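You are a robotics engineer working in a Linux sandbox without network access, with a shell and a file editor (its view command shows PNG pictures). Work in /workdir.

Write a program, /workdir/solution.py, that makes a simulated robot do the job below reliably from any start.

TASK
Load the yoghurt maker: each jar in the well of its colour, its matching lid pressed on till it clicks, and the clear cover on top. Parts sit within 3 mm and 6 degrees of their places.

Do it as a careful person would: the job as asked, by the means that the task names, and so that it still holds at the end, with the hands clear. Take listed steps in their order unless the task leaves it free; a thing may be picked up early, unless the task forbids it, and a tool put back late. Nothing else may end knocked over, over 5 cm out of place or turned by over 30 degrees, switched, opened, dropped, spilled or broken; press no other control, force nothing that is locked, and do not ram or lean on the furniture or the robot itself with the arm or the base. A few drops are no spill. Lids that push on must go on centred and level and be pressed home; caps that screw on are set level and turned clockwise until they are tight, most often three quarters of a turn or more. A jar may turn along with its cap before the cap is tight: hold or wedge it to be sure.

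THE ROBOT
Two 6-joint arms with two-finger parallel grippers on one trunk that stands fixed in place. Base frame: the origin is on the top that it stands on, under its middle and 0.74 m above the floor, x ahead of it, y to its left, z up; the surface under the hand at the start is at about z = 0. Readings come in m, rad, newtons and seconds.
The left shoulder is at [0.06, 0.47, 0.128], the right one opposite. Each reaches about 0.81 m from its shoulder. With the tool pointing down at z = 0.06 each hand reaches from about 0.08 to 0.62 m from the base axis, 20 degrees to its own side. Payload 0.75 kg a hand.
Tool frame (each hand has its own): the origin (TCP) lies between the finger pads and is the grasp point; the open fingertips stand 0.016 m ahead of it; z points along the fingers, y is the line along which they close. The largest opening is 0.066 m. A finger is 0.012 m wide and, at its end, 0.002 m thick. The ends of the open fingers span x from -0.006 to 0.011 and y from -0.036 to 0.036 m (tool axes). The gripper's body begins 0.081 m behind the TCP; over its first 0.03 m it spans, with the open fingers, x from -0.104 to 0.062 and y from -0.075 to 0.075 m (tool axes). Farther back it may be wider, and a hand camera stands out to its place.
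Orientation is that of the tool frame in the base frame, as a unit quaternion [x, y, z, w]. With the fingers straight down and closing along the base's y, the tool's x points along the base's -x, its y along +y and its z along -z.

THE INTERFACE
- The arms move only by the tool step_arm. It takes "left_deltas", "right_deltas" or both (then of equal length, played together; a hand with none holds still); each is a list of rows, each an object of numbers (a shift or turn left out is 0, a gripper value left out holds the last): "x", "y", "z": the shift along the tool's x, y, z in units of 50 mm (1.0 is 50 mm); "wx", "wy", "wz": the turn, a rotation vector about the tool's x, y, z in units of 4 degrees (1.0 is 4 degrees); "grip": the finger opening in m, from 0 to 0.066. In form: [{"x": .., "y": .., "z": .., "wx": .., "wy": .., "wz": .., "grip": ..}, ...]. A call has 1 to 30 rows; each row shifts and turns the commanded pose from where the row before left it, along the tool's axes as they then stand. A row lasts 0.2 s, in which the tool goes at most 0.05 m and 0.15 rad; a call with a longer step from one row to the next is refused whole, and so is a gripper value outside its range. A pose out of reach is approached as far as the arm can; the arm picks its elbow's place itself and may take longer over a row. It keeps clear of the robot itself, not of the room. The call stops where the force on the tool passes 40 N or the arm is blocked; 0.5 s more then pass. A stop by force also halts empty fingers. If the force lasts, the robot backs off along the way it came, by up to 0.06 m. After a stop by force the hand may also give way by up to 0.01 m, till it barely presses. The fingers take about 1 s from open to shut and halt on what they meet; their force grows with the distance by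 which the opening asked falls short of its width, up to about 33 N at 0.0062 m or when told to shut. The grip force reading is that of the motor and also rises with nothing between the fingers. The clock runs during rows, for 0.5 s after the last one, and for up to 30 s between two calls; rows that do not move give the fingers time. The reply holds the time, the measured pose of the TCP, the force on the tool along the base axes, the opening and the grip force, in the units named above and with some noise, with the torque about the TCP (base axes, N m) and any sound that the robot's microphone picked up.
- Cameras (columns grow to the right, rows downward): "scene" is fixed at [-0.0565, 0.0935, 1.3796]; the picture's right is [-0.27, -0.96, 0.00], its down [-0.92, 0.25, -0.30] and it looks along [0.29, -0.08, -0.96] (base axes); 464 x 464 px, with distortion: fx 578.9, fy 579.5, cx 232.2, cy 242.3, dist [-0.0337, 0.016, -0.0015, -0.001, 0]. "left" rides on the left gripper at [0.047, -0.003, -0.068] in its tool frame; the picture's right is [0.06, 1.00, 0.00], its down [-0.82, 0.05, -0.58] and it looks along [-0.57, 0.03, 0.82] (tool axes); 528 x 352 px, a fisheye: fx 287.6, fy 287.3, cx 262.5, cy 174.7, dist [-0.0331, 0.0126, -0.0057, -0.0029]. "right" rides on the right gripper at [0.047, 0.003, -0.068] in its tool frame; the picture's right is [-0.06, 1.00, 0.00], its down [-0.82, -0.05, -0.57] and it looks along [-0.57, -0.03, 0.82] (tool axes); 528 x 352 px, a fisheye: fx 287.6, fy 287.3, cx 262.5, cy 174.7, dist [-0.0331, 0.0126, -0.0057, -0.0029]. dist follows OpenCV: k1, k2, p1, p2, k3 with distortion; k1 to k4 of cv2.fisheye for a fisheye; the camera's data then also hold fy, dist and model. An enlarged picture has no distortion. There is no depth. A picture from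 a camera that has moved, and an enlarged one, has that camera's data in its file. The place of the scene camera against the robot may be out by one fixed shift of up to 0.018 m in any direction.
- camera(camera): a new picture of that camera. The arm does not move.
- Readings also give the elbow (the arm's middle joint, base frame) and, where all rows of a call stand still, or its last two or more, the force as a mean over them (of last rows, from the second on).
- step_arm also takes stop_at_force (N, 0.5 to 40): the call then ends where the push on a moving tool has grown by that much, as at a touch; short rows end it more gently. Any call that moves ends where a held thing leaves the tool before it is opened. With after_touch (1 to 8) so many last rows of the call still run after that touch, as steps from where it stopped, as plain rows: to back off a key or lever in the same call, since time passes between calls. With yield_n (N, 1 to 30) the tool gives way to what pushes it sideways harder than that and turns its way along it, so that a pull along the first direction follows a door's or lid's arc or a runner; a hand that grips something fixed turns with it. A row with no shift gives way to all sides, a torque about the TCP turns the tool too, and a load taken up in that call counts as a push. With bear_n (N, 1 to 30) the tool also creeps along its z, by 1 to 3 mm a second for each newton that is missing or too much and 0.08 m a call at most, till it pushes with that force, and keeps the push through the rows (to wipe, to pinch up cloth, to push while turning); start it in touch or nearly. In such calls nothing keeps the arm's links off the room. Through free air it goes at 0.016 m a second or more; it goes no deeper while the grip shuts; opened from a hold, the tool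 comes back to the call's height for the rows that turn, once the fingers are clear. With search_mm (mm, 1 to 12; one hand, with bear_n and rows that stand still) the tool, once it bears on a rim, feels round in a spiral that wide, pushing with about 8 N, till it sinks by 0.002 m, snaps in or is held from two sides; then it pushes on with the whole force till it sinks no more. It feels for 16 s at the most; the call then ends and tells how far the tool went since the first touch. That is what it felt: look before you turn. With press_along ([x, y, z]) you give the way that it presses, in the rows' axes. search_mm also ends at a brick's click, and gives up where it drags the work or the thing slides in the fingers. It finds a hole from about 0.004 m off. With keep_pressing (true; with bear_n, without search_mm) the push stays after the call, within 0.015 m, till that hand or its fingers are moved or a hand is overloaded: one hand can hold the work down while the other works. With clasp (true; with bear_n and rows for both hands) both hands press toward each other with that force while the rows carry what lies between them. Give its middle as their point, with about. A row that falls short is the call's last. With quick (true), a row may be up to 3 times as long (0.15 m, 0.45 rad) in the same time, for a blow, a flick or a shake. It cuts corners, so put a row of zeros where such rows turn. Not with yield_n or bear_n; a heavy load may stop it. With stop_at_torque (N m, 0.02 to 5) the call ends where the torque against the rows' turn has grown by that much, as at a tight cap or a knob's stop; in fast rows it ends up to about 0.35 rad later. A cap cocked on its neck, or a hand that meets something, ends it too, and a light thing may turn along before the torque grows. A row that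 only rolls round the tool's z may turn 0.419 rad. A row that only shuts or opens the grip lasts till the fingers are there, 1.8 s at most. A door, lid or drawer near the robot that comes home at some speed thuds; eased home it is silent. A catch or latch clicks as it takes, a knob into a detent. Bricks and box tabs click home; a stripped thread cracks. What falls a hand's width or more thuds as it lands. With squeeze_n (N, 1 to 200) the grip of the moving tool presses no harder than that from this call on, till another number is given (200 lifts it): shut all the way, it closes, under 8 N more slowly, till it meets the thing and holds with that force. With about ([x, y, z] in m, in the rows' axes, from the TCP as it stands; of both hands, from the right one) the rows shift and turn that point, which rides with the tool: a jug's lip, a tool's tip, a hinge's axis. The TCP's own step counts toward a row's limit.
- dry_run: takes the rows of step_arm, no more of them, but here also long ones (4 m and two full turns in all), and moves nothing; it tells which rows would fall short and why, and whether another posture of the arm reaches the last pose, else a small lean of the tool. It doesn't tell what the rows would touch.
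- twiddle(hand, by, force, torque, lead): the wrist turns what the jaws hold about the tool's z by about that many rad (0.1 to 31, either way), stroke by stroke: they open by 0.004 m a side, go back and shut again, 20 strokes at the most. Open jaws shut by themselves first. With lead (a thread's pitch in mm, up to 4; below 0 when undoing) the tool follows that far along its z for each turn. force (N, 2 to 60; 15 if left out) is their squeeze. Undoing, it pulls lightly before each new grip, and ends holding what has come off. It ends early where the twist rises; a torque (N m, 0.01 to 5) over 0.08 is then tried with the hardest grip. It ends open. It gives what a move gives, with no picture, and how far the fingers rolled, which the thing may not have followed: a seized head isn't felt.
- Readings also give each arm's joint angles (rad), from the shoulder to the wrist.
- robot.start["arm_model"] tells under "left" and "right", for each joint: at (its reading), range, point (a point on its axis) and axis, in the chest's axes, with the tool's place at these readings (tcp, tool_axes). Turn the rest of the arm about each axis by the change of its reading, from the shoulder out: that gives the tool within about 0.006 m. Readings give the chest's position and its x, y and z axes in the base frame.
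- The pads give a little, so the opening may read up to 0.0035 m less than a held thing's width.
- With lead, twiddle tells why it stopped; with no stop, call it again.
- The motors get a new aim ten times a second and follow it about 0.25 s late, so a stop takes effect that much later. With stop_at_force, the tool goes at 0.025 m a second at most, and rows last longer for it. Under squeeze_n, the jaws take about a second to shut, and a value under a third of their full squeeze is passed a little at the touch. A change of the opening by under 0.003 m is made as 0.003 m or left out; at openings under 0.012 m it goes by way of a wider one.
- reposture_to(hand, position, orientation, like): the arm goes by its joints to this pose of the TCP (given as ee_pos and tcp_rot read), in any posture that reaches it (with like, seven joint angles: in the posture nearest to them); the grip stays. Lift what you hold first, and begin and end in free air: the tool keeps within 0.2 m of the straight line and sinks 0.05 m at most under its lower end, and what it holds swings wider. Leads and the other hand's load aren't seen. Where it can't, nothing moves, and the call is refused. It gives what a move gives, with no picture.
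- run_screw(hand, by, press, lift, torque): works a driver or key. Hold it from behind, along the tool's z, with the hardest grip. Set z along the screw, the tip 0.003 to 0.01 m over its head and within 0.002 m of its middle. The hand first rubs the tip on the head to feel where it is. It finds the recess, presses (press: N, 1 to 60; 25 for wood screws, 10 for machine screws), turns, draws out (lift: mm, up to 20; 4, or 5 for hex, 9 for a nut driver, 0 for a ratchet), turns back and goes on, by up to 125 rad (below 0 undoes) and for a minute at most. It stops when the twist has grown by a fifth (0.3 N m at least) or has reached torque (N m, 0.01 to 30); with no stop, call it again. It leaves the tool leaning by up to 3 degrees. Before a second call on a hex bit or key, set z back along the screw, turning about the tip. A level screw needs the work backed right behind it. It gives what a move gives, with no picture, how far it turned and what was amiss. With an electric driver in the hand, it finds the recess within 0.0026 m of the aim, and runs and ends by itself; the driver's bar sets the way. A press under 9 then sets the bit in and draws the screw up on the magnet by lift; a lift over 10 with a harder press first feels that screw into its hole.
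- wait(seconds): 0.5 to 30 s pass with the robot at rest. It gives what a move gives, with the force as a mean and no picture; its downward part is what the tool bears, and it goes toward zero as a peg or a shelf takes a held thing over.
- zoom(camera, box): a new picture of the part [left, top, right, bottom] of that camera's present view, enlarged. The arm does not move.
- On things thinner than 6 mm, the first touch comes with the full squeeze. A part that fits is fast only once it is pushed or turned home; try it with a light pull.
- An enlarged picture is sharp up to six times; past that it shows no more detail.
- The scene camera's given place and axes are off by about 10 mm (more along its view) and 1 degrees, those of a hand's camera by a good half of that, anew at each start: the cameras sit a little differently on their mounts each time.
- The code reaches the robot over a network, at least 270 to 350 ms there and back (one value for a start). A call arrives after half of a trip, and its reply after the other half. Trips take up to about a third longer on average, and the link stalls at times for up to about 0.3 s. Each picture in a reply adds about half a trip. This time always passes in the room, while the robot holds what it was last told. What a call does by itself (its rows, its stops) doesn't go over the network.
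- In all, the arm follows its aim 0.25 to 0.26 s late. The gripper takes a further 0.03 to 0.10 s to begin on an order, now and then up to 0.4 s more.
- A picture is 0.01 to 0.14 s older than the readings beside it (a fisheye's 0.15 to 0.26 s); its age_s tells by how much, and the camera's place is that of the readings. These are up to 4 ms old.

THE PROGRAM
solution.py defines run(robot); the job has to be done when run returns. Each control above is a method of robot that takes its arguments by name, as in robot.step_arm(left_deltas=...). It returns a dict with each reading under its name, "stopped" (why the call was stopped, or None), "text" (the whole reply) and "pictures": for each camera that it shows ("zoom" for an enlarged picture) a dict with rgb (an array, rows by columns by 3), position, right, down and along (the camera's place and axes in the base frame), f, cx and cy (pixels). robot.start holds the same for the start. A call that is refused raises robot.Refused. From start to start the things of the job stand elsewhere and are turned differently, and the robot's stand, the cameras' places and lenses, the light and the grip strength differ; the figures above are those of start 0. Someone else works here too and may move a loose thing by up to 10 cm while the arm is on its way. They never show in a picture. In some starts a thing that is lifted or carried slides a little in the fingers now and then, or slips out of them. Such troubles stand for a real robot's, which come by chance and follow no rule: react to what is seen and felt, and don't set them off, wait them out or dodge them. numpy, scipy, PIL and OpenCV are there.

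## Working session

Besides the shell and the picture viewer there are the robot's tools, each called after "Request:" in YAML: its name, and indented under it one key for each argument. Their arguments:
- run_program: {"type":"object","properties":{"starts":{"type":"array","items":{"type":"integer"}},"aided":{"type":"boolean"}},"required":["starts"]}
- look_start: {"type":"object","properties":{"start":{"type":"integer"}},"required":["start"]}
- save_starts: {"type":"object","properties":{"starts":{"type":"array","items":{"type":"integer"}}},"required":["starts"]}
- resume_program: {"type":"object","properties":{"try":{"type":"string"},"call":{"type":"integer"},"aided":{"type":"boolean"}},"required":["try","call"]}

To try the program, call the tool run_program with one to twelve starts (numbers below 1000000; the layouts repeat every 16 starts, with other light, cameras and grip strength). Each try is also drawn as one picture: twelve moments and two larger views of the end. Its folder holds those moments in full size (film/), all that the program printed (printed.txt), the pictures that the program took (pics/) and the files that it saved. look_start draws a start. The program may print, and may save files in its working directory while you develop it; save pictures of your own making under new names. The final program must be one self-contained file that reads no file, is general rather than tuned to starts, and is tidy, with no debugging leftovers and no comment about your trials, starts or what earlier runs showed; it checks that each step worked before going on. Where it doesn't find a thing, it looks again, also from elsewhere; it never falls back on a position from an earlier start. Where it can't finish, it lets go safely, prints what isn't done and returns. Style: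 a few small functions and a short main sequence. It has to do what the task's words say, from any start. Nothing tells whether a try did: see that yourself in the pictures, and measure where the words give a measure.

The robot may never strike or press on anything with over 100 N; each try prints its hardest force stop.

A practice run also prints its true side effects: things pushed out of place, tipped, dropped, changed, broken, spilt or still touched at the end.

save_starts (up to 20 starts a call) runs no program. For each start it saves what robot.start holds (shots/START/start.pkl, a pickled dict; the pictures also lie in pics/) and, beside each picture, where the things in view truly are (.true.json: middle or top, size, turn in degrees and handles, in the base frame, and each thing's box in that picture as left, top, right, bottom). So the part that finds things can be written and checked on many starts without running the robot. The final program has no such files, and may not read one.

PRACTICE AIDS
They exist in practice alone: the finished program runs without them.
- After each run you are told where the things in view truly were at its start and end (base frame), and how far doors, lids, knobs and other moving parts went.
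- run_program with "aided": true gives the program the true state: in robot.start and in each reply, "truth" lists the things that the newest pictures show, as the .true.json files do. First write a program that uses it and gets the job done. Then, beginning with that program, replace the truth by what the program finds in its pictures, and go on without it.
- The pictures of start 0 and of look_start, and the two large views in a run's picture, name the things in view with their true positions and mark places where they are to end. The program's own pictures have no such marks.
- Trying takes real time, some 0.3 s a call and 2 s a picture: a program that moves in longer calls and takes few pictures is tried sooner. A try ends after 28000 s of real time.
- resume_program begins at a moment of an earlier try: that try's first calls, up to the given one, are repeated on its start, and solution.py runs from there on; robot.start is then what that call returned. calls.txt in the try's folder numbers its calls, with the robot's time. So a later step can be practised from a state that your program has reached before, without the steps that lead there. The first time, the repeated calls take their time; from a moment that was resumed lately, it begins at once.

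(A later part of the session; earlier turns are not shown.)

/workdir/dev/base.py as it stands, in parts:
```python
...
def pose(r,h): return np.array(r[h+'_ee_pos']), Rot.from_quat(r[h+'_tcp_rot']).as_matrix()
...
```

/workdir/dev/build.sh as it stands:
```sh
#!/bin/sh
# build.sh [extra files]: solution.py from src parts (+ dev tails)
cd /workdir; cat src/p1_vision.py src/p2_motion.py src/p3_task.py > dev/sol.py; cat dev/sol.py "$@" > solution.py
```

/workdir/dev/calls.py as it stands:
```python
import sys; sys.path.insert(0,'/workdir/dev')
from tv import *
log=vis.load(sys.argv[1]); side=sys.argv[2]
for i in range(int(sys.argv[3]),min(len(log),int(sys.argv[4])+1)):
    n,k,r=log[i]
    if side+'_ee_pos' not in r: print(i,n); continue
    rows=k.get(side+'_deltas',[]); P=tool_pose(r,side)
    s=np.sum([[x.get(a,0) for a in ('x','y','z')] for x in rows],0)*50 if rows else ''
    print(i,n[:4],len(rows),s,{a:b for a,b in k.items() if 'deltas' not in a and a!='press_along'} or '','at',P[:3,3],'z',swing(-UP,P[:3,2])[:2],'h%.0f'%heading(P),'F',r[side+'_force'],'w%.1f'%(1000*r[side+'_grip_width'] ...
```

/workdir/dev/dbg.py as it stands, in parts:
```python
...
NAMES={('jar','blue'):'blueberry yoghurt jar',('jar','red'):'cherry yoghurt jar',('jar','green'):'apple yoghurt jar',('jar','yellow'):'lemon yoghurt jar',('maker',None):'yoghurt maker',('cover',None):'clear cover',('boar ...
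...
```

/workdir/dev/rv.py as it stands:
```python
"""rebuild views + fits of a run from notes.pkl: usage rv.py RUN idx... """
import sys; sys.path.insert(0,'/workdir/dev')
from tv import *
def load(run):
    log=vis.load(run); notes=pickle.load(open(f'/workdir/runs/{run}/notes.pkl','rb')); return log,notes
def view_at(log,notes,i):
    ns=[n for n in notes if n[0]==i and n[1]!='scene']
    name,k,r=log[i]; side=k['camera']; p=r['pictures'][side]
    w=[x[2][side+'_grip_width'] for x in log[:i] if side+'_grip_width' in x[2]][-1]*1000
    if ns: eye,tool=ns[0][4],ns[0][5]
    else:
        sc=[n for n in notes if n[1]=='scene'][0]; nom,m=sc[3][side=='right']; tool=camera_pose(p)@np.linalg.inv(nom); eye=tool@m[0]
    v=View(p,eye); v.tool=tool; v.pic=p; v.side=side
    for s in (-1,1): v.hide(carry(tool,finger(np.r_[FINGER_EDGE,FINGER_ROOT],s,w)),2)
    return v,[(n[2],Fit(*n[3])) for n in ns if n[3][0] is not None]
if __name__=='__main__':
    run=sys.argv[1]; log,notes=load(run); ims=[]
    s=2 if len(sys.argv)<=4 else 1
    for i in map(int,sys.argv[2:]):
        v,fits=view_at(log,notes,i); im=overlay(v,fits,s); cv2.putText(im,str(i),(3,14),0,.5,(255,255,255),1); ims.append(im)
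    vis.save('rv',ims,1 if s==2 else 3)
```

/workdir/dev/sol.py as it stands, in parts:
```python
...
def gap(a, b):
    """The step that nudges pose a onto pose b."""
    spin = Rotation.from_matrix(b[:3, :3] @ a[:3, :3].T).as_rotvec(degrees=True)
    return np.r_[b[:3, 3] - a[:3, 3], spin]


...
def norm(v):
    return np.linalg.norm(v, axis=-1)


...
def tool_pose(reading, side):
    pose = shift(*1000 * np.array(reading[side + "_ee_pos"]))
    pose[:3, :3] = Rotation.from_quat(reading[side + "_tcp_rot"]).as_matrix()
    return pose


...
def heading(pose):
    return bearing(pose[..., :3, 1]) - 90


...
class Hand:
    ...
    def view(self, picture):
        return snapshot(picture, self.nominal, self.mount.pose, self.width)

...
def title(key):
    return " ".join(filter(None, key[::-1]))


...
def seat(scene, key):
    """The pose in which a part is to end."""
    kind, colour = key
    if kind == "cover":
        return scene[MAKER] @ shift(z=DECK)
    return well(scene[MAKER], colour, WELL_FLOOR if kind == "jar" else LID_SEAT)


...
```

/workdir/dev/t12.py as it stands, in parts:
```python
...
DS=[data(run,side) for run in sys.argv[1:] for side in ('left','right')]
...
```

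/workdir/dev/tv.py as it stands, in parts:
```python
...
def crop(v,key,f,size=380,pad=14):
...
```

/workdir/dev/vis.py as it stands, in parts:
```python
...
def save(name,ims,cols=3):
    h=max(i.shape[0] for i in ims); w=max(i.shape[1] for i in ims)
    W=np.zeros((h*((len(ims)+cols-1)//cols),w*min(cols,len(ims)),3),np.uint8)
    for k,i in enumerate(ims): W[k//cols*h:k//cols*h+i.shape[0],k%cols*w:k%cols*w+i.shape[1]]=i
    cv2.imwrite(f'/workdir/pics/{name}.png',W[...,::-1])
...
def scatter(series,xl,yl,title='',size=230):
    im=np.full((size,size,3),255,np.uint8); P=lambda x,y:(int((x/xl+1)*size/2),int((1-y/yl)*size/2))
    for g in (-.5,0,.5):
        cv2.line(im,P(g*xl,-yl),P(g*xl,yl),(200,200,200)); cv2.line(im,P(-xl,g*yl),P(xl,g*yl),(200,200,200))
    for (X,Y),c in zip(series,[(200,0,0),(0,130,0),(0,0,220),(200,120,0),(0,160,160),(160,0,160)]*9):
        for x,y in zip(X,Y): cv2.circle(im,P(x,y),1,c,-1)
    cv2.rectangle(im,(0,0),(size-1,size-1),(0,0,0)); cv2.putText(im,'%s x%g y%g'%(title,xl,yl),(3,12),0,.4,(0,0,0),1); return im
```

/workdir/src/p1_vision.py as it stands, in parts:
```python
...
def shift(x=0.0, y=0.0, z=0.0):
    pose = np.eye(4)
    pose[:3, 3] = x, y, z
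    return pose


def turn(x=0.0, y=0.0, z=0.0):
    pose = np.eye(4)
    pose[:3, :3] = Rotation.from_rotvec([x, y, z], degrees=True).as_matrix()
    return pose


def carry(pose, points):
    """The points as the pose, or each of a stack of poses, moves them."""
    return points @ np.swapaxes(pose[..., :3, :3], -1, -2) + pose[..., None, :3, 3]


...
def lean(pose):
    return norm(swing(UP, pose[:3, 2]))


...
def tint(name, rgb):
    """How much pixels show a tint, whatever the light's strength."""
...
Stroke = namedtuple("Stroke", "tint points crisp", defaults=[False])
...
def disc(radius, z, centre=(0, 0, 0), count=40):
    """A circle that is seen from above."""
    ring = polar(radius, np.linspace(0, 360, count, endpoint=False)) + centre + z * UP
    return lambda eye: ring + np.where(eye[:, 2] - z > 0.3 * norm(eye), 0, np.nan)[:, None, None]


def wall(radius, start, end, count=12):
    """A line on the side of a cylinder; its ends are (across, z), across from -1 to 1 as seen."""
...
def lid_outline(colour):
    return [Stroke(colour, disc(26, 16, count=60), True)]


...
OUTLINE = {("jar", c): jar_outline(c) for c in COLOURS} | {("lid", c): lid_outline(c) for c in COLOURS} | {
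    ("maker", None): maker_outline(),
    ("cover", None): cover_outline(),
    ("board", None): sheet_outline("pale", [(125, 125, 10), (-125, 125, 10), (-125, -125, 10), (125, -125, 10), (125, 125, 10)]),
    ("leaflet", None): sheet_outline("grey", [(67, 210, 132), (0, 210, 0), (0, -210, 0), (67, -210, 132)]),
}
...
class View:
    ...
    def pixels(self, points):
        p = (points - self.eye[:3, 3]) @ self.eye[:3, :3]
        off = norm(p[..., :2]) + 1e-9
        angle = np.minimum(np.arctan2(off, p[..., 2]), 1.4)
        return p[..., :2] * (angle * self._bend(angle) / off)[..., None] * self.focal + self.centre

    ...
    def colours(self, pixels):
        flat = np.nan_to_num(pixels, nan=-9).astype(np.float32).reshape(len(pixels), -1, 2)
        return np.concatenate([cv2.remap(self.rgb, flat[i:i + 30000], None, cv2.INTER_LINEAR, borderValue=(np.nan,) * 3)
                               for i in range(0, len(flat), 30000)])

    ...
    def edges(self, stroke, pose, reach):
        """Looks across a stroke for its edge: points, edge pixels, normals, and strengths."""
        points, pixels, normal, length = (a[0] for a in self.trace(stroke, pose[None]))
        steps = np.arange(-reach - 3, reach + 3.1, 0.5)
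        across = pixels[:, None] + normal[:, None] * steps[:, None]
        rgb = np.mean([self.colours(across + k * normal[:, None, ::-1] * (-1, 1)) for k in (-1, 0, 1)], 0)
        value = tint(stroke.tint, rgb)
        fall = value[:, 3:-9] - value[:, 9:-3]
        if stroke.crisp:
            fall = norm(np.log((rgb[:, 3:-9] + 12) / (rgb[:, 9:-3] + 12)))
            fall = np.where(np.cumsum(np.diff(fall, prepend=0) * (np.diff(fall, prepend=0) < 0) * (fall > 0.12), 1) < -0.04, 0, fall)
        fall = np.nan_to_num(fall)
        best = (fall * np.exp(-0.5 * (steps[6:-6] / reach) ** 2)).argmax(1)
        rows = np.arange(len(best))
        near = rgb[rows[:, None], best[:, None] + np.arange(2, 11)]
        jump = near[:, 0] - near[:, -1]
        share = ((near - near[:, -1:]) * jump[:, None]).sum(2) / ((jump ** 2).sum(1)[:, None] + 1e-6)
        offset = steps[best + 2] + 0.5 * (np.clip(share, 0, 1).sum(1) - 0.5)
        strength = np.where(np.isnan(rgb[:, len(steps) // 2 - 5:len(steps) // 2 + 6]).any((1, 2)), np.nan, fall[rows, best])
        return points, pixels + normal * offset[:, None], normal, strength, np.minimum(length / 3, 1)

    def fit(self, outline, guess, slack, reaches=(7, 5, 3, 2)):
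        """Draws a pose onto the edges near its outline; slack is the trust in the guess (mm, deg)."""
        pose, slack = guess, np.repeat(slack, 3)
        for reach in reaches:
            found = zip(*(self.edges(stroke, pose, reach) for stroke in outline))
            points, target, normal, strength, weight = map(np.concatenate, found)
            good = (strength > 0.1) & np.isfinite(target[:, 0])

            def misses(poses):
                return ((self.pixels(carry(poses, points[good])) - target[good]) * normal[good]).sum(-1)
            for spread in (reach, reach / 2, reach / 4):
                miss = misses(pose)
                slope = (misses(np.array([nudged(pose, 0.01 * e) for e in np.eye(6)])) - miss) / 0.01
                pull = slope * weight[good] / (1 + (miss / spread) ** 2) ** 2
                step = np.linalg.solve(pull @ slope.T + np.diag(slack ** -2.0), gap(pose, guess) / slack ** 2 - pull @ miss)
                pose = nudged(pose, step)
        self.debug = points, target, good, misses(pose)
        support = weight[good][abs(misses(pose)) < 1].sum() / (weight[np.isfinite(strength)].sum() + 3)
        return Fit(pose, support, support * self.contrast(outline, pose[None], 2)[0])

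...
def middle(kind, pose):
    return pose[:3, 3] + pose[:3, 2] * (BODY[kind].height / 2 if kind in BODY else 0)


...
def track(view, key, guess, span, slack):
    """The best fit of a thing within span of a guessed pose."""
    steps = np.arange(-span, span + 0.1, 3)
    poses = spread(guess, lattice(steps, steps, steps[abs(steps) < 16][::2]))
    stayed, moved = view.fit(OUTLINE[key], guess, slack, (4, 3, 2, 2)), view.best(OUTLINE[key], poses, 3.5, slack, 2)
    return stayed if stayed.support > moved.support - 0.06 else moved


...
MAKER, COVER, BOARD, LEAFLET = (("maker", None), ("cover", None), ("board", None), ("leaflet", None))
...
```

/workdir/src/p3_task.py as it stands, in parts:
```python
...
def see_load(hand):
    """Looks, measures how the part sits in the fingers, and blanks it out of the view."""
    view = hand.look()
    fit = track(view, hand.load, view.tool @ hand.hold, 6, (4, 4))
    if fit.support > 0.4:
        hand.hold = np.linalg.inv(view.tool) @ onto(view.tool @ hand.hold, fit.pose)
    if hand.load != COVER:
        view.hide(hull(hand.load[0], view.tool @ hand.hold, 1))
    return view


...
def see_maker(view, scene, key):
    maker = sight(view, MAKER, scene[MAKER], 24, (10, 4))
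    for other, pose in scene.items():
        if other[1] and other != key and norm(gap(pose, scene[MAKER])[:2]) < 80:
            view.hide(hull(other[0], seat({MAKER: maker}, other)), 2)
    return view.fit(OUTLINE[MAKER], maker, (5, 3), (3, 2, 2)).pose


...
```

View /workdir/pics/x.png

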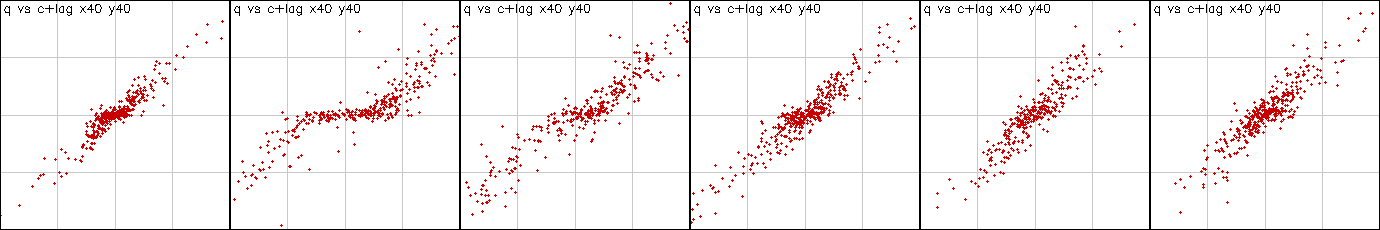

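```bash
cd /workdir && cat > dev/t13.py <<'E'
import sys; sys.path.insert(0,'/workdir/dev')
from t12 import *
X=[];Y=[];Y2=[]
for D in DS:
    for a,d in zip(D,D[1:]):
        if a['bad'] or d['bad'] or d['size']>25: continue
        X.append(d['c']-d['q']); Y.append(-d['J'].T@np.r_[(d['F']-a['F'])/1000,d['T']-a['T']]); Y2.append(-d['J'][:3].T@(d['F']-a['F'])/1000)
X,Y,Y2=map(np.array,(X,Y,Y2))
np.set_printoptions(precision=2)
for y in (Y,Y2): print([(round(1000*np.polyfit(X[:,j],y[:,j],1)[0],1),round(np.corrcoef(X[:,j],y[:,j])[0,1],2)) for j in range(6)])
vis.save('x',[vis.scatter([(X[:,j],y[:,j])],30,3,'tau') for y in (Y,Y2) for j in range(6)],6)
E
python dev/t13.py 011_start6 011_start2 011_start21 010_start6 | sed 's/np.float64//g'; grep -v track runs/011_start2/trace.txt | cut -c1-170 | grep -v "off est" | head -70
```

```text
[((17.2), (0.16)), ((34.7), (0.23)), ((156.3), (0.57)), ((0.7), (0.02)), ((-3.6), (-0.02)), ((0.5), (0.06))]
[((19.3), (0.18)), ((39.5), (0.23)), ((161.9), (0.55)), ((-8.0), (-0.22)), ((-16.6), (-0.07)), ((-0.0), (-0.03))]
[32] SURVEY missing [] [(array([ 10.7,  -0.8, -13.7]), np.float64(0.97)), (array([-1.4,  2.4,  2.3]), np.float64(0.97))]
[32] PLAN blue jar left tilt 50 roll 0 to [495. 195.   0.]  cost [182.5  20.9]
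[45]  took True w 49.0 [-1.8 -0.3 -0.1 -0.2  0.   0. ]
[54]  bear (3, 2.4) {} moved [ -0.6  -0.7 -25.8] F [-0.5, 1.4, 5.5] []
[59]  let go blue jar (array([497., 193.,  36.]), 0) [342.9 258.7 -14. ] t0
[59] PLAN blue jar left tilt 10 roll 0 to [155.8 -65.7  13.6] final cost [21.1  1.5]
[84]  took True w 49.0 [-1.8 -0.  -0.2  0.2  0.1 -0.2]
[101]  lined up [-1.1 -2.3 30. ] t1 hold [ 9.1 -0.1 58.4]
[102]    ! step_arm stopped in row 20 (left hand): it sank and bears again, or is held from two sides; the commanded pose is now t None
[102]  bear (10, 4) {'search_mm': 5} moved [ -0.2  -1.2 -28.4] F [1.4, -4.0, 1.5] ['the left tool went since the first touch: [-0.0002, -0.0007, -0.0246]']
[107]  let go blue jar (array([154., -66.,  50.]), 0) [-0.1 -0.3  0. ] t0
[107] PLAN red jar right tilt 15 roll 75 to [232.3 -81.4  16.2] final cost [46.9 13.2]
[126]  took True w 49.0 [-2.1 -0.9 -0.6  0.2 -0.2  0.1]
[146]  lined up [-2.3  0.1 33. ] t2 hold [14.3 -0.1 56.1]
[147]    ! step_arm stopped in row 20 (right hand): it sank and bears again, or is held from two sides; the commanded pose is now  None
[147]  bear (10, 4) {'search_mm': 5} moved [  3.5   0.  -33.4] F [0.2, -0.5, 1.5] ['the right tool went since the first touch: [0.0015, -0.0013, -0.0258]']
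[152]  let go red jar (array([233., -78.,  50.]), 0) [0.7 0.1 0. ] t0
[152] PLAN green jar left tilt 10 roll 0 to [330.   0.   0.]  cost [132.1   1.6]
[185]  took True w 49.0 [-0.3  0.4 -0.5 -0.1 -0.3 -0. ]
[194]  bear (3, 2.4) {} moved [  1.6  -2.1 -15.5] F [1.0, -0.3, 7.1] []
[199]  let go green jar (array([331.,   0.,  36.]), 0) [111.1 156.3 -14. ] t0
[199] PLAN green jar right tilt 10 roll 60 to [ 216.6 -157.1   17.6] final cost [15.6  2.2]
[218]  took True w 49.2 [ 0.6 -0.8  0.3 -0.   0.3 -0.1]
[231]  lined up [ 0.1  0.3 30. ] t1 hold [12.6 -0.1 58.4]
[232]  bear (10, 4) {'search_mm': 5} moved [  1.8   0.2 -30.6] F [-6.1, -2.4, 8.3] ['the right tool went since the first touch: [0.0005, -0.0003, 0.0]']
[237]  let go green jar (array([ 222., -156.,   50.]), 0) [2.1 0.3 0. ] t0
[237] PLAN yellow jar left tilt 10 roll 0 to [330.   0.   0.]  cost [150.1   1.6]
[252]  took True w 49.2 [ 1.   0.5 -0.4  0.   0.2 -0.3]
[260]  bear (3, 2.4) {} moved [  0.7  -0.4 -21.4] F [0.4, -1.3, 9.5] []
[265]  let go yellow jar (array([329.,  -1.,  36.]), 0) [187.3 142.9 -14. ] t0
[265] PLAN yellow jar right tilt 10 roll 75 to [ 140.5 -142.9   18.4] final cost [33.1  1.7]
[286]  took True w 49.0 [-1.1 -0.7  1.4 -0.2 -0.1  0. ]
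[304]  lined up [ 2.3 -0.1 31. ] t0 hold [11.3 -0.  59.3]
[305]  bear (10, 4) {'search_mm': 5} moved [10.6 -7.6 -1.7] F [0.1, 8.8, 12.0] ['the right tool went since the first touch: [0.01, -0.012, 0.0015]']
[310]  let go yellow jar (array([ 155., -156.,   78.]), 0) [ 13.3 -12.1  28. ] t0
[310] PLAN blue lid left tilt 10 roll 300 to [155.2 -68.7  78.5] final cost [49.9  7.4]
[327]  took True w 50.6 [ 0.5 -0.5  0.3  0.4  0.   0.3]
[340]  lined up [-2.1  1.7 19. ] t0 hold [ 6.3  0.1 19.8]
[341]    ! step_arm None snap
[341]  bear (28, 3) {} moved [  4.9  -6.6 -30. ] F [-0.4, 0.6, 27.5] []
[346]  let go blue lid (array([154., -67.,  84.]), 0) [-0.1 -1.3  0. ] t0
[346] PLAN red lid left tilt 15 roll 0 to [231.3 -82.2  77.3] final cost [60.8  3.5]
[362]  took True w 51.1 [ 0.1  2.   0.9 -0.2  0.1 -0.1]
[375]  lined up [-1.3  2.1 19. ] t1 hold [ 7.3  0.4 19.7]
[376]    ! step_arm None snap
[376]  bear (28, 3) {} moved [  4.4  -8.9 -33.7] F [-0.1, 2.0, 22.0] []
[381]  let go red lid (array([233., -78.,  84.]), 0) [0.7 0.1 0. ] t0
[381] PLAN green lid left tilt 10 roll 0 to [330.   0.   0.]  cost [164.3   1.6]
[397]    ! step_arm stopped in row 1 (left hand): the force on the tool passed its limit at 40 N (the readings are from after the  None
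[397] Traceback (most recent call last):
  File "solution.py", line 955, in run
    try: (globals().get('experiment') or _run)(LG)
         ~~~~~~~~~~~~~~~~~~~~~~~~~~~~~~~~~~~~~^^^^
  File "solution.py", line 897, in run
    install(hands, scene, key)
    ~~~~~~~^^^^^^^^^^^^^^^^^^^
  File "solution.py", line 886, in install
    if take(move, scene, key):
       ~~~~^^^^^^^^^^^^^^^^^^
  File "solution.py", line 929, in g
    r=f(*a,**k)
  File "solution.py", line 780, in take
    raise Trouble(f"the {title(key)} is not in the grip")
<run_path>.Trouble: the green lid is not in the grip
```

View /workdir/pics/x.png

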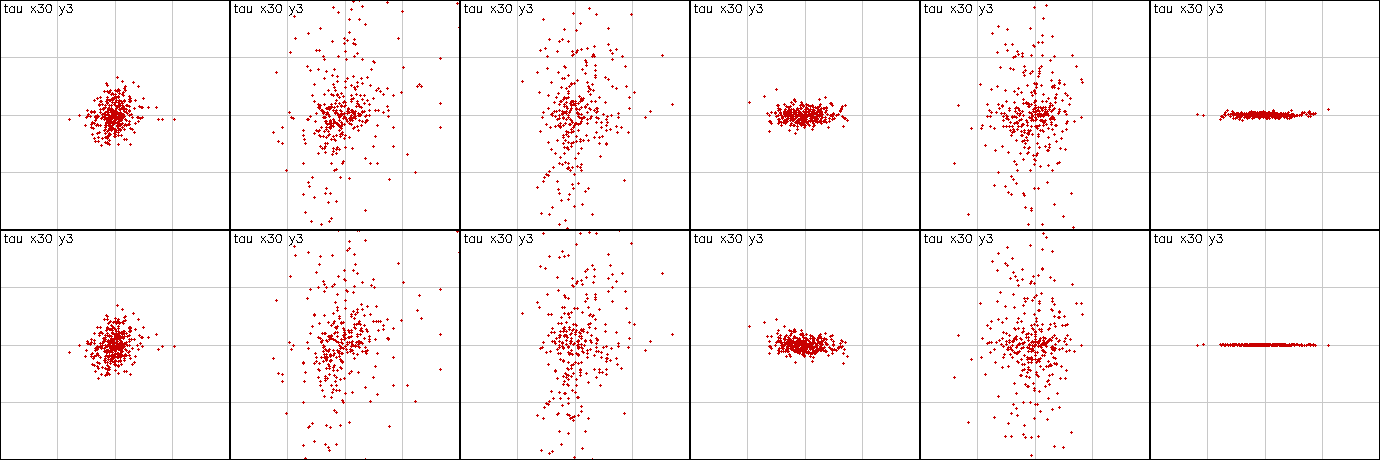

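```bash
cd /workdir && cat > dev/t14.py <<'E'
import sys; sys.path.insert(0,'/workdir/dev')
from rv import *
out=[]
for run in sys.argv[1:]:
    log,notes=load(run); seen=set()
    for n in notes:
        if n[1]=='scene' or n[0] in seen: continue
        seen.add(n[0]); i=n[0]; side=log[i][1]['camera']
        if side+'_ee_pos' in log[i-1][2]: out.append(np.r_[gap(tool_pose(log[i-1][2],side),n[5]),len(log[i-1][1].get(side+'_deltas',[]))])
out=np.array(out); np.set_printoptions(precision=2); print(len(out),out.mean(0),out.std(0),np.percentile(norm(out[:,:2]),[50,90,99]))
E
python dev/t14.py 011_start6 011_start2 011_start21; python dev/calls.py 011_start2 right 296 308; python dev/calls.py 011_start2 left 388 398; grep -A12 "PLAN green lid" runs/011_start2/trace.txt | grep track;  grep -A40 "PLAN red jar" runs/011_start21/trace.txt | cut -c1-150 | grep -v "^ "
```

```text
143 [-0.21 -0.24 -0.37  0.01 -0.09 -0.07  1.17] [0.41 0.51 0.35 0.16 0.15 0.13 0.44] [0.61 1.13 1.73]
296 step 2 [ 4.  -0.4 17.1]  at [ 139.3 -146.8  109.7] z [ 6.7 -8.5] h31 F [1.0, 1.3, 1.9] w49.0  
297 step 1 [ 1.  -1.   2.8]  at [ 140.  -147.2  106.4] z [ 6.7 -9.4] h30 F [0.1, 1.1, 1.8] w49.0  
298 camera
299 step 1 [-2.4 -0.8 -0.6]  at [ 140.6 -149.8  103.8] z [ 4.9 -7.1] h31 F [-1.3, -6.4, -3.8] w49.0  
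300 step 1 [-3.5  1.7 -3.1]  at [ 143.2 -148.   106.3] z [ 4.9 -6.6] h30 F [-1.9, -7.4, -3.3] w49.0  
301 step 1 [-0.   1.5 -1.1]  at [ 142.9 -147.1  106.5] z [ 4.8 -7. ] h30 F [-0.7, -2.7, -2.7] w49.0  
302 camera
303 step 1 [ 0.1  0.9 -0.8]  at [ 142.8 -145.8  107.1] z [ 5.1 -7.2] h30 F [-0.3, 0.7, -2.0] w49.0  
304 camera
305 step 20 [0 0 0] {'bear_n': 10, 'search_mm': 5} at [ 153.4 -153.4  105.4] z [ 7.8 -7.4] h31 F [0.1, 8.8, 12.0] w49.0  
306 step 1 [0 0 0]  at [ 153.4 -153.3  105.5] z [ 7.9 -7.5] h30 F [0.1, 0.6, 0.5] w61.2  
307 step 4 [ -0.  -0. -45.]  at [ 148.3 -170.9  134.2] z [ 5.2 -7. ] h30 F [-0.8, 1.1, -5.0] w61.0  
308 step 2 [ -7.5  10.7 -14.2]  at [ 148.  -159.6  149.8] z [ 7.6 -7.4] h30 F [0.1, 0.6, -5.0] w61.0  
388 step 1 [-0.2  0.  -2.6]  at [151.  182.   67.1] z [ 1.9 -9.9] h0 F [0.7, -5.4, -2.5] w66.0  
389 camera
390 step 2 [ 0.1  2.  20.9]  at [155.8 182.8  54.4] z [ -0.6 -10. ] h0 F [-0.3, -1.0, 4.0] w66.0  
391 step 1 [2.6 1.8 7.5]  at [155.  185.9  46.3] z [ -0.4 -10. ] h0 F [0.5, -1.0, 3.5] w66.0  
392 camera
393 step 2 [ 1.  -1.3 20.7]  at [158.  182.8  27.5] z [ -0.8 -10.1] h-0 F [-1.5, 0.6, 15.9] w66.0  
394 step 1 [0.7 1.6 1.7]  at [158.  182.8  27.5] z [ -0.9 -10.1] h-0 F [-2.2, -1.3, 21.5] w66.0  
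395 step 1 [0.7 1.6 1.6]  at [157.9 182.8  27.5] z [ -0.9 -10.2] h-0 F [-1.8, -2.6, 24.1] w66.0  
396 camera
397 step 1 [0 0 0]  at [158.3 183.5  27.6] z [ -0.8 -10.3] h-1 F [0.2, -1.4, 0.6] w54.5 stopped in row 1 (left hand): the force on the tool passed i 
[385]   track green lid s90 q77 [-1.1 -6.9 -0.9  1.5  0.  -0. ]
[389]   track green lid s92 q76 [-0.4  2.  -0.4 -1.6 -0.   0. ]
[392]   track green lid s93 q71 [-0.7 -0.2  0.8 -0.4  0.   0. ]
[396]   track green lid s93 q58 [-0.4  0.3  0.8 -0.3  0.   0. ]
[61] PLAN red jar left tilt -60 roll 165 to [ 64.5 124.5  25. ]  cost [335.3  80. ]
[65]   track red jar s74 q24 [-3.6  2.9 -0.7  2.1  8.1 -3.2]
[68]   track red jar s64 q20 [ 0.7 -1.4  2.5  0.3  0.  -0.3]
[72]   track red jar s70 q20 [ 1.  -0.7  0.7 -0.2  0.4  0.2]
[75]   track red jar s67 q15 [ 0.7 -0.  -0.   0.2 -0.  -0.2]
[77]   track red jar s64 q11 [-0.1  0.1  0.2 -0.1  0.2  0.1]
[79]   track red jar s67 q13 [ 0.4  0.3  0.2  0.  -0.1 -0. ]
[80]  took True w 49.1 [-1.  -0.8 -1.5  0.  -0.4  0.3]
[84]   track red jar s86 q30 [ 0.5 -1.   0.7 -0.5  0.5  0.4]
[87]  bear (3, 2.4) {} moved [ -0.3   0.2 -13.7] F [1.1, -0.6, 3.7] []
[92]  let go red jar (array([ 88., 144.,  25.]), 90) [-241.5  270.6  -25. ] t90
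[92] PLAN red jar left tilt -40 roll 180 to [135.  30.   0.]  cost [209.3  62.1]
[96]   track red jar s75 q14 [-0.1 -6.8  6.3 -2.5  2.5  0.6]
[99]   track red jar s79 q11 [ 1.1 -0.8 -1.4 -0.2  0.2  0. ]
[101]   track red jar s60 q2 [ 0.7 -0.4 -1.3  0.2 -0.2 -0.1]
[101] Traceback (most recent call last):
<run_path>.Trouble: the red jar is not where it was
```

```bash
cd /workdir && cat > dev/rc.py <<'E'
import sys; sys.path.insert(0,'/workdir/dev')
from rv import *
ims=[]
for a in sys.argv[1:]:
    if '_' in a: log,notes=load(a); continue
    v,fits=view_at(log,notes,int(a)); ims+=[crop(v,*fits[0],500)]
vis.save('x',ims,3)
E
python dev/rc.py 011_start6 204 235 247 011_start2 396 340 389; python - <<'E'
import json,glob
t=json.load(open(glob.glob('/workdir/shots/6/pics/*scene*.true.json')[0]))
t=t if isinstance(t,list) else t.get('things',t)
for x in t: print({k:v for k,v in x.items() if k in('name','size','top')})
E
```

```text
{'name': 'yoghurt maker', 'size': [0.2, 0.2, 0.05]}
{'name': 'cherry yoghurt jar', 'size': [0.05, 0.05, 0.072]}
{'name': 'blueberry yoghurt jar', 'size': [0.05, 0.05, 0.072]}
{'name': 'lemon yoghurt jar', 'size': [0.05, 0.05, 0.072]}
{'name': 'apple yoghurt jar', 'size': [0.05, 0.05, 0.072]}
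{'name': 'clear cover', 'size': [0.184, 0.184, 0.082]}
{'name': 'red jar lid', 'size': [0.052, 0.052, 0.016]}
{'name': 'blue jar lid', 'size': [0.052, 0.052, 0.016]}
{'name': 'yellow jar lid', 'size': [0.052, 0.052, 0.016]}
{'name': 'green jar lid', 'size': [0.052, 0.052, 0.016]}
{'name': 'yoghurt board', 'size': [0.25, 0.25, 0.01]}
{'name': 'light switch rocker'}
```

View /workdir/pics/x.png

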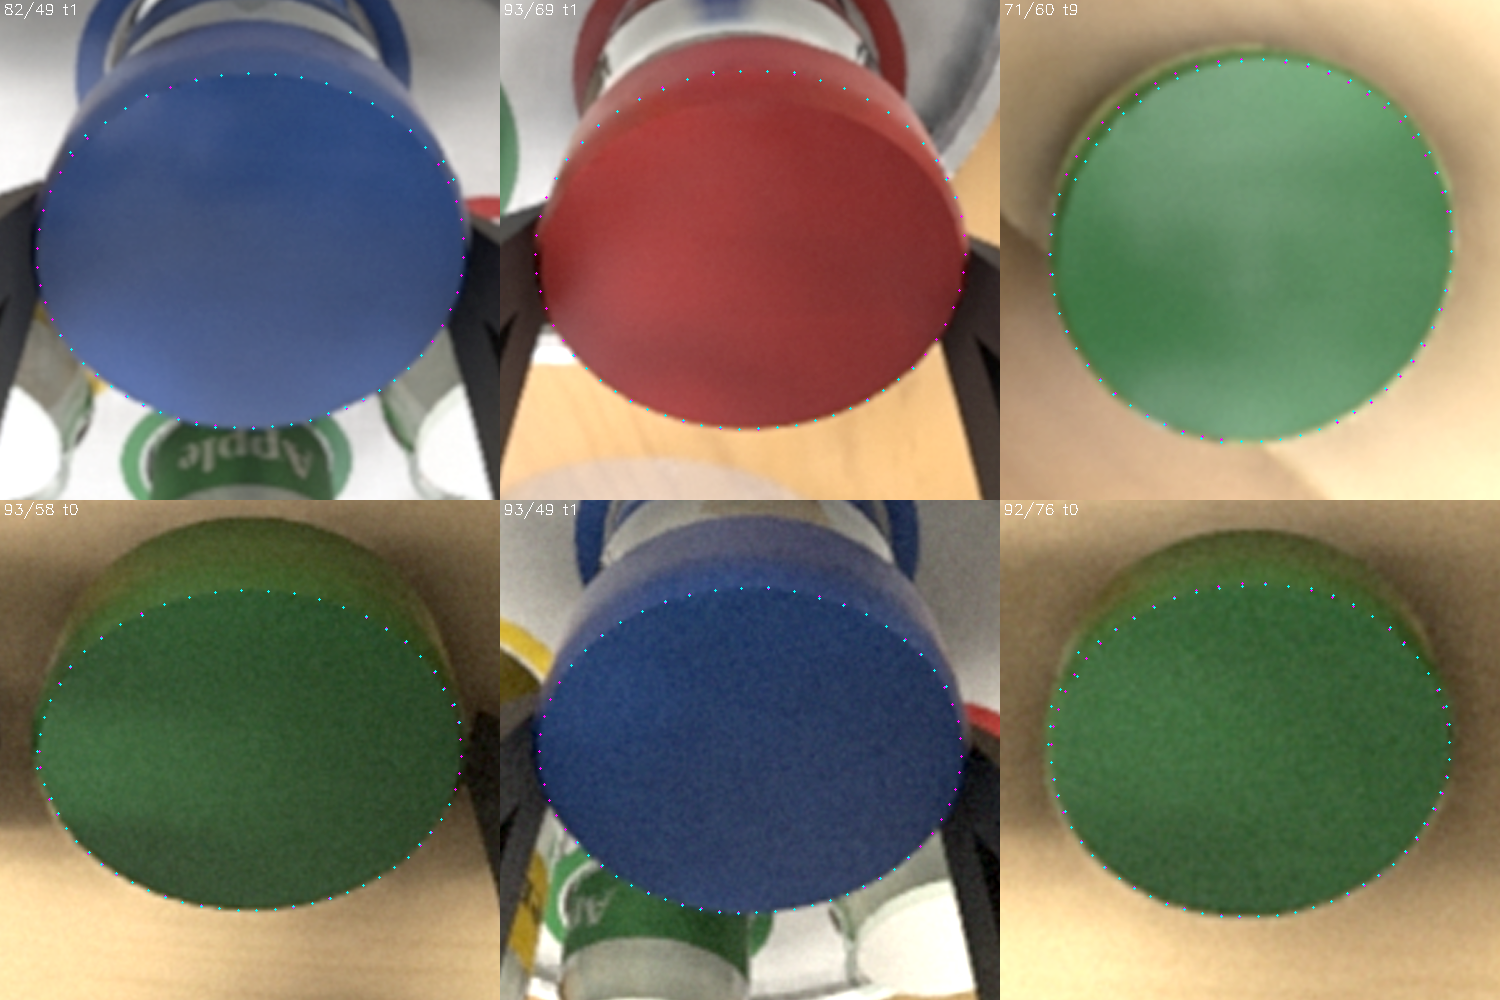

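```bash
cd /workdir && python dev/rc.py 011_start6 42 48 52 56 60 68
```

```text
(no output)
```

View /workdir/pics/x.png

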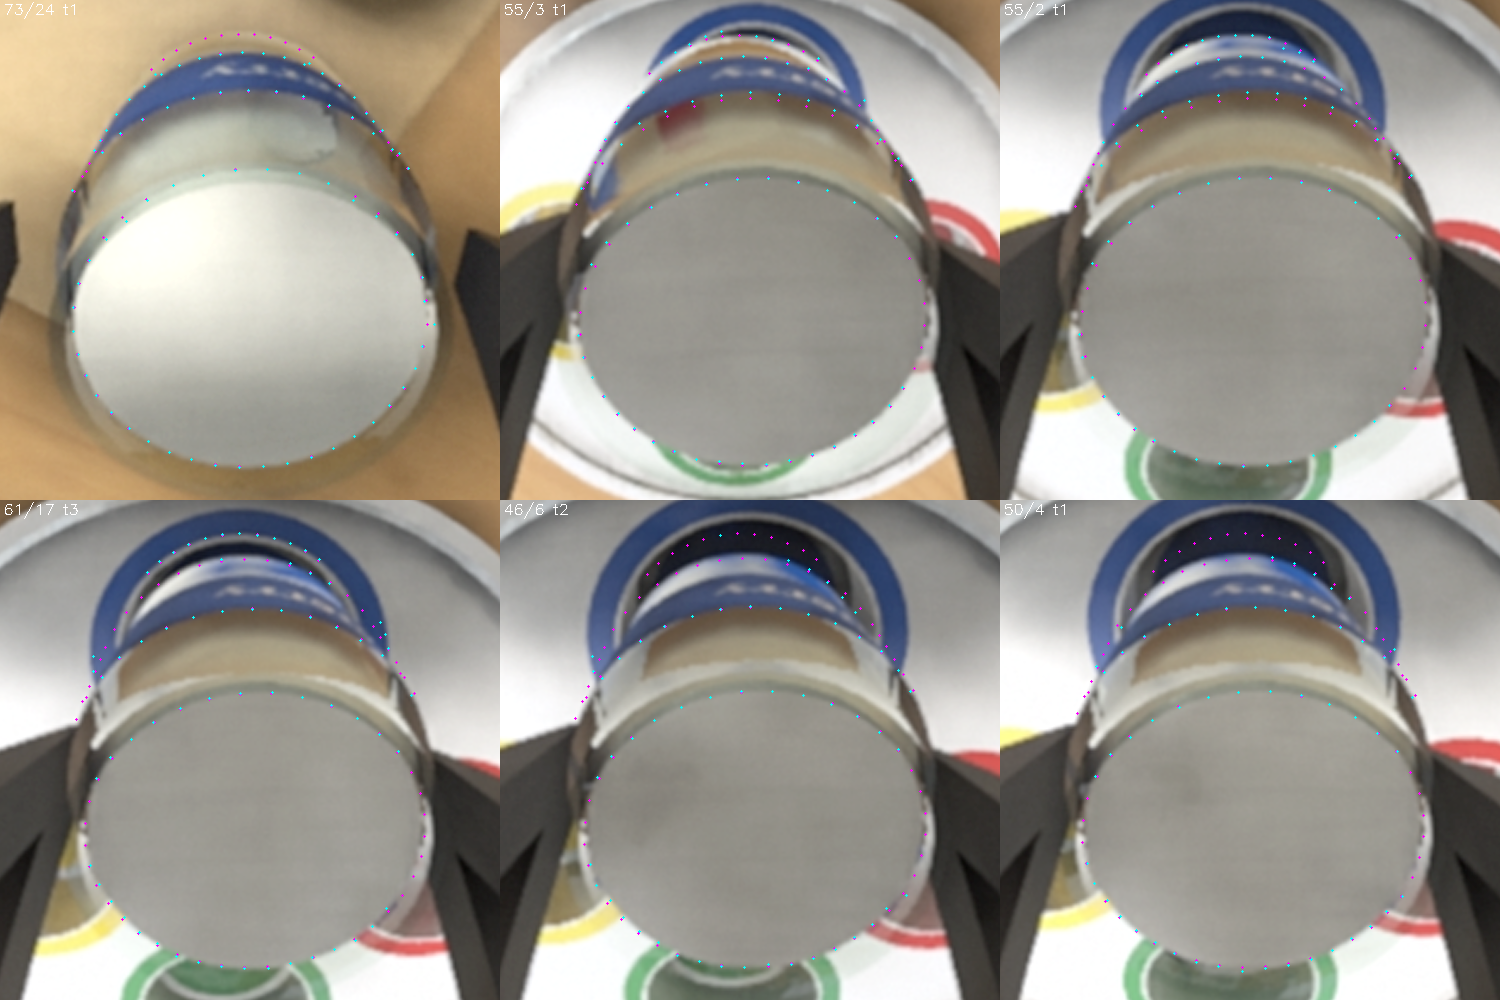

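```bash
cd /workdir && cp src/p1_vision.py dev/p1_old.py && python - <<'E'
s=open('src/p1_vision.py').read()
a=s.index("        steps = np.arange(-reach - 3, reach + 3.1, 0.5)"); b=s.index("        rows = np.arange(len(best))")
s=s[:a]+'''        steps = np.arange(-reach - 4.5, reach + 4.6, 0.5)
        across = pixels[:, None] + normal[:, None] * steps[:, None]
        rgb = np.mean([self.colours(across + k * normal[:, None, ::-1] * (-1, 1)) for k in (-1, 0, 1)], 0)
        value = np.log(rgb + 12) if stroke.crisp else tint(stroke.tint, rgb)
        fall = value[:, :-6] - value[:, 6:]
        fall = np.nan_to_num(norm(fall) if stroke.crisp else fall)
        fall = fall[:, 6:-6] - np.maximum(0, np.minimum(fall[:, :-12], fall[:, 12:]))
        if stroke.crisp:
            fall[np.cumsum(np.minimum(0, np.diff(fall, prepend=0)) * (fall > 0.1), 1) < -0.04] = 0
        best = (fall * np.exp(-0.5 * (steps[9:-9] / reach) ** 2)).argmax(1)
'''+s[b:]
s=s.replace("best[:, None] + np.arange(2, 11)]","best[:, None] + np.arange(5, 14)]").replace("offset = steps[best + 2]","offset = steps[best + 5]")
s=s.replace("good = (strength > 0.1)","good = (strength > 0.08)")
s=s.replace("    return [Stroke(colour, disc(26, 16, count=60), True)]","    return [Stroke(colour, disc(25.7, 16, count=60), True), Stroke(colour, wall(26, (-0.85, 0), (0.85, 0), 24))]")
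s=s.replace('''    stayed, moved = view.fit(OUTLINE[key], guess, slack, (4, 3, 2, 2)), view.best(OUTLINE[key], poses, 3.5, slack, 2)
    return stayed if stayed.support > moved.support - 0.06 else moved
''','''    fits = view.fit(OUTLINE[key], guess, slack), view.best(OUTLINE[key], poses, 3.5, slack, 2)
    return max(fits, key=lambda fit: fit.support)
''')
open('src/p1_vision.py','w').write(s)
s=open('src/p3_task.py').read()
s=s.replace('''    fit = track(view, hand.load, view.tool @ hand.hold, 6, (4, 4))
    if fit.support > 0.4:
''','''    fit = view.fit(OUTLINE[hand.load], view.tool @ hand.hold, (1, 1), (3, 2, 2))
    slid = track(view, hand.load, view.tool @ hand.hold, 6, (4, 6))
    fit = fit if fit.support > 0.75 * slid.support else slid
    if fit.support > 0.35:
''')
open('src/p3_task.py','w').write(s)
E
dev/build.sh dev/dbg.py
cat > dev/t15.py <<'E'
"""replay take + line-up looks with the current vision code; compare with truth"""
import sys; sys.path.insert(0,'/workdir/dev')
from rv import *
from multiprocessing import Pool
class H:
    def look(s): return s.v
def job(run):
    log,notes=load(run); T={}; out=[]; h=H(); last=None; done={}; hov=[]
    for i,(n,k,r) in enumerate(log):
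        for t in r.get('truth',[]): T[t['name']]=t
        ns=[x for x in notes if x[0]==i and x[1]!='scene']
        if not ns: continue
        v,fits=view_at(log,notes,i); key=fits[0][0]
        if key==MAKER: continue
        w=[x[2][v.side+'_grip_width'] for x in log[:i] if v.side+'_grip_width' in x[2]][-1]
        if w>.06:
            first=last is None or last[0]!=key or last[2]
            g=(fits[0][1].pose if key[0]=='jar' else shift(*fits[0][1].pose[:3,3])) if first else last[1]
            f=track(v,key,g,9,(15,15) if first else (5,3)); last=(key,f.pose,False); h.load=key; h.hold=np.linalg.inv(v.tool)@f.pose
            hov.append((key[0],i,first,f.support,f.quality,lean(f.pose),T[NAMES[key]]['tilt']))
        elif fits[-1][0]==MAKER and len(fits)>1:
            last=(key,None,True); h.v=v; before=h.hold; see_load(h); M=fits[-1][1].pose
            sc={k:seat({MAKER:M},k) for k in NAMES if k[0] in('jar','lid') and NAMES[k] in T and norm(np.subtract(T[NAMES[k]]['centre'],T['yoghurt maker']['centre'])[:2])<.08}; sc[MAKER]=M
            M=see_maker(v,sc,key); P=v.tool@h.hold; m=T['yoghurt maker']; MT=shift(*1000*np.array(m['centre'][:2]))@turn(z=m['yaw'])
            est=middle(key[0],np.linalg.inv(M)@P)-middle(key[0],seat({MAKER:np.eye(4)},key)); t=T[NAMES[key]]
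            true=carry(np.linalg.inv(MT),1000*np.array([t['centre']]))[0]-middle(key[0],seat({MAKER:np.eye(4)},key))
            e=(MT[:3,:3]@(est-true)); hd=heading(v.tool); out.append((key,i,np.r_[turn(z=-hd)[:3,:3]@e,lean(np.linalg.inv(M)@P),t['tilt'],true[2],norm(gap(before,h.hold)[3:])]))
        else: last=(key,None,True)
    return run,out,hov
if __name__=='__main__':
    R=Pool(2).map(job,[a for a in sys.argv[1:] if a[0]!='-'])
    for kind in ('jar','lid','cover'):
        A=np.array([o[2] for r,out,h in R for o in out if o[0][0]==kind and o[2][5]<45])
        if len(A): print(kind,len(A),'mean',A[:,:3].mean(0),'sd',A[:,:3].std(0),'tilt err rms %.1f'%np.sqrt(np.mean((A[:,3]-A[:,4])**2)),'hold change',np.percentile(A[:,6],[50,90,100]))
        B=np.array([x[2:] for r,o,h in R for x in h if x[0]==kind],float)
        if len(B): print('  hover support',100*np.percentile(B[:,1],[0,10,50]),'quality',100*np.percentile(B[:,2],[0,10,50]),'tilt err first',np.percentile(abs(B[:,3]-B[:,4])[B[:,0]==1],[50,90,100]),'later',np.percentile(abs(B[:,3]-B[:,4])[B[:,0]==0],[50,90,100]))
    if '-v' in sys.argv:
        for r,out,h in R:
            for o in out:
                if o[2][5]<45: print(r,title(o[0]),o[1],o[2])
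E
python dev/t15.py 011_start6 011_start2 011_start21 010_start6 -v | tail -60
```

```text
jar 25 mean [-1.3  0.5 -0.8] sd [1.  0.7 0.7] tilt err rms 1.3 hold change [0.2 0.4 3.7]
  hover support [51.5 61.6 70.7] quality [ 2.4 13.3 28.1] tilt err first [1.6 3.5 8.7] later [1.4 2.7 8.6]
lid 13 mean [-0.5  0.3 -0.7] sd [0.5 0.3 0.7] tilt err rms 2.4 hold change [0.3 0.7 1.2]
  hover support [70.4 75.9 86.2] quality [26.5 34.  52.4] tilt err first [1.4 2.8 3.8] later [2.  2.4 2.6]
011_start6 blue jar 56 [-2.5  0.6  1.1  4.2  2.  35.   3.7]
011_start6 blue jar 60 [-2.8  0.4 -0.4  2.6  6.  27.   0.2]
011_start6 blue jar 64 [-3.2  0.2  0.1  2.7  4.  27.   0.2]
011_start6 blue jar 68 [-3.3  1.  -0.6  1.8  6.  32.   0.2]
011_start6 red jar 104 [-0.8  0.8 -0.7  0.7  0.  44.   0.5]
011_start6 red jar 107 [-0.3  1.  -1.   0.8  1.  31.   0.4]
011_start6 green jar 137 [ 0.4 -0.5 -1.6  0.3  1.  35.   0.3]
011_start6 yellow jar 167 [-0.3  0.3 -0.9  0.6  1.  32.   0.4]
011_start6 blue lid 195 [-0.9  0.3 -1.7  1.6  1.  36.   0.5]
011_start6 blue lid 196 [-0.9 -0.1 -1.   1.7  1.  35.   0.2]
011_start6 blue lid 200 [-1.   0.4 -1.3  2.6  0.  15.   0.4]
011_start6 blue lid 204 [-0.9  0.1 -1.9  3.2  0.  18.   0.1]
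011_start6 red lid 228 [-0.8  0.1 -0.2  1.9  1.  40.   1.2]
011_start6 red lid 232 [-0.4  0.6 -0.2  2.8  0.  29.   0.7]
011_start6 red lid 235 [-1.2  0.3  0.3  5.8  3.  16.   0.5]
011_start2 blue jar 97 [-1.1 -0.4 -2.   1.   1.  28.   0.2]
011_start2 blue jar 101 [-2.  -0.1 -2.1  0.4  1.  30.   0. ]
011_start2 red jar 138 [-1.5 -0.5 -1.2  0.8  1.  27.   0.1]
011_start2 red jar 142 [-1.8 -0.3 -0.4  0.6  2.  30.   0. ]
011_start2 red jar 146 [-2.4 -0.7 -0.7  0.6  2.  33.   0. ]
011_start2 green jar 231 [-0.4  0.4 -0.8  0.8  1.  30.   0.2]
011_start2 yellow jar 298 [-1.2  1.5 -0.5  2.8  3.  30.   0. ]
011_start2 yellow jar 302 [-1.7  0.8 -0.   0.7  0.  30.   0. ]
011_start2 yellow jar 304 [-1.3  1.  -0.9  0.3  0.  31.   0. ]
011_start2 blue lid 332 [-0.2  0.1 -1.2  4.7  3.  44.   0.6]
011_start2 blue lid 336 [ 0.2  0.1 -0.6  3.5  1.  27.   0.2]
011_start2 blue lid 340 [-0.5  0.6  0.2  3.1  0.  19.   0.2]
011_start2 red lid 368 [ 0.1  0.6 -0.4  4.6  2.  37.   0.2]
011_start2 red lid 372 [-0.1  0.6 -0.7  3.2  0.  34.   0.3]
011_start2 red lid 375 [ 0.1  0.8 -0.4  2.7  1.  19.   0.1]
011_start21 blue jar 52 [-0.3  0.9 -1.4  0.9  1.  44.   0.1]
011_start21 blue jar 55 [-1.   1.2 -1.7  0.9  1.  33.   0.2]
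010_start6 blue jar 56 [-0.4 -0.3 -1.   1.3  1.  29.   0.1]
010_start6 blue jar 60 [-0.9 -0.3 -1.   5.   5.  29.   0. ]
010_start6 red jar 92 [-0.6  0.8 -0.9  1.5  1.  32.   0.2]
010_start6 red jar 96 [-1.   0.8 -0.6  0.6  1.  32.   0.2]
010_start6 red jar 98 [-0.6  1.4 -0.7  0.6  1.  32.   0.1]
010_start6 red jar 102 [-0.5  1.2 -0.4  1.5  1.  32.   0.1]
```

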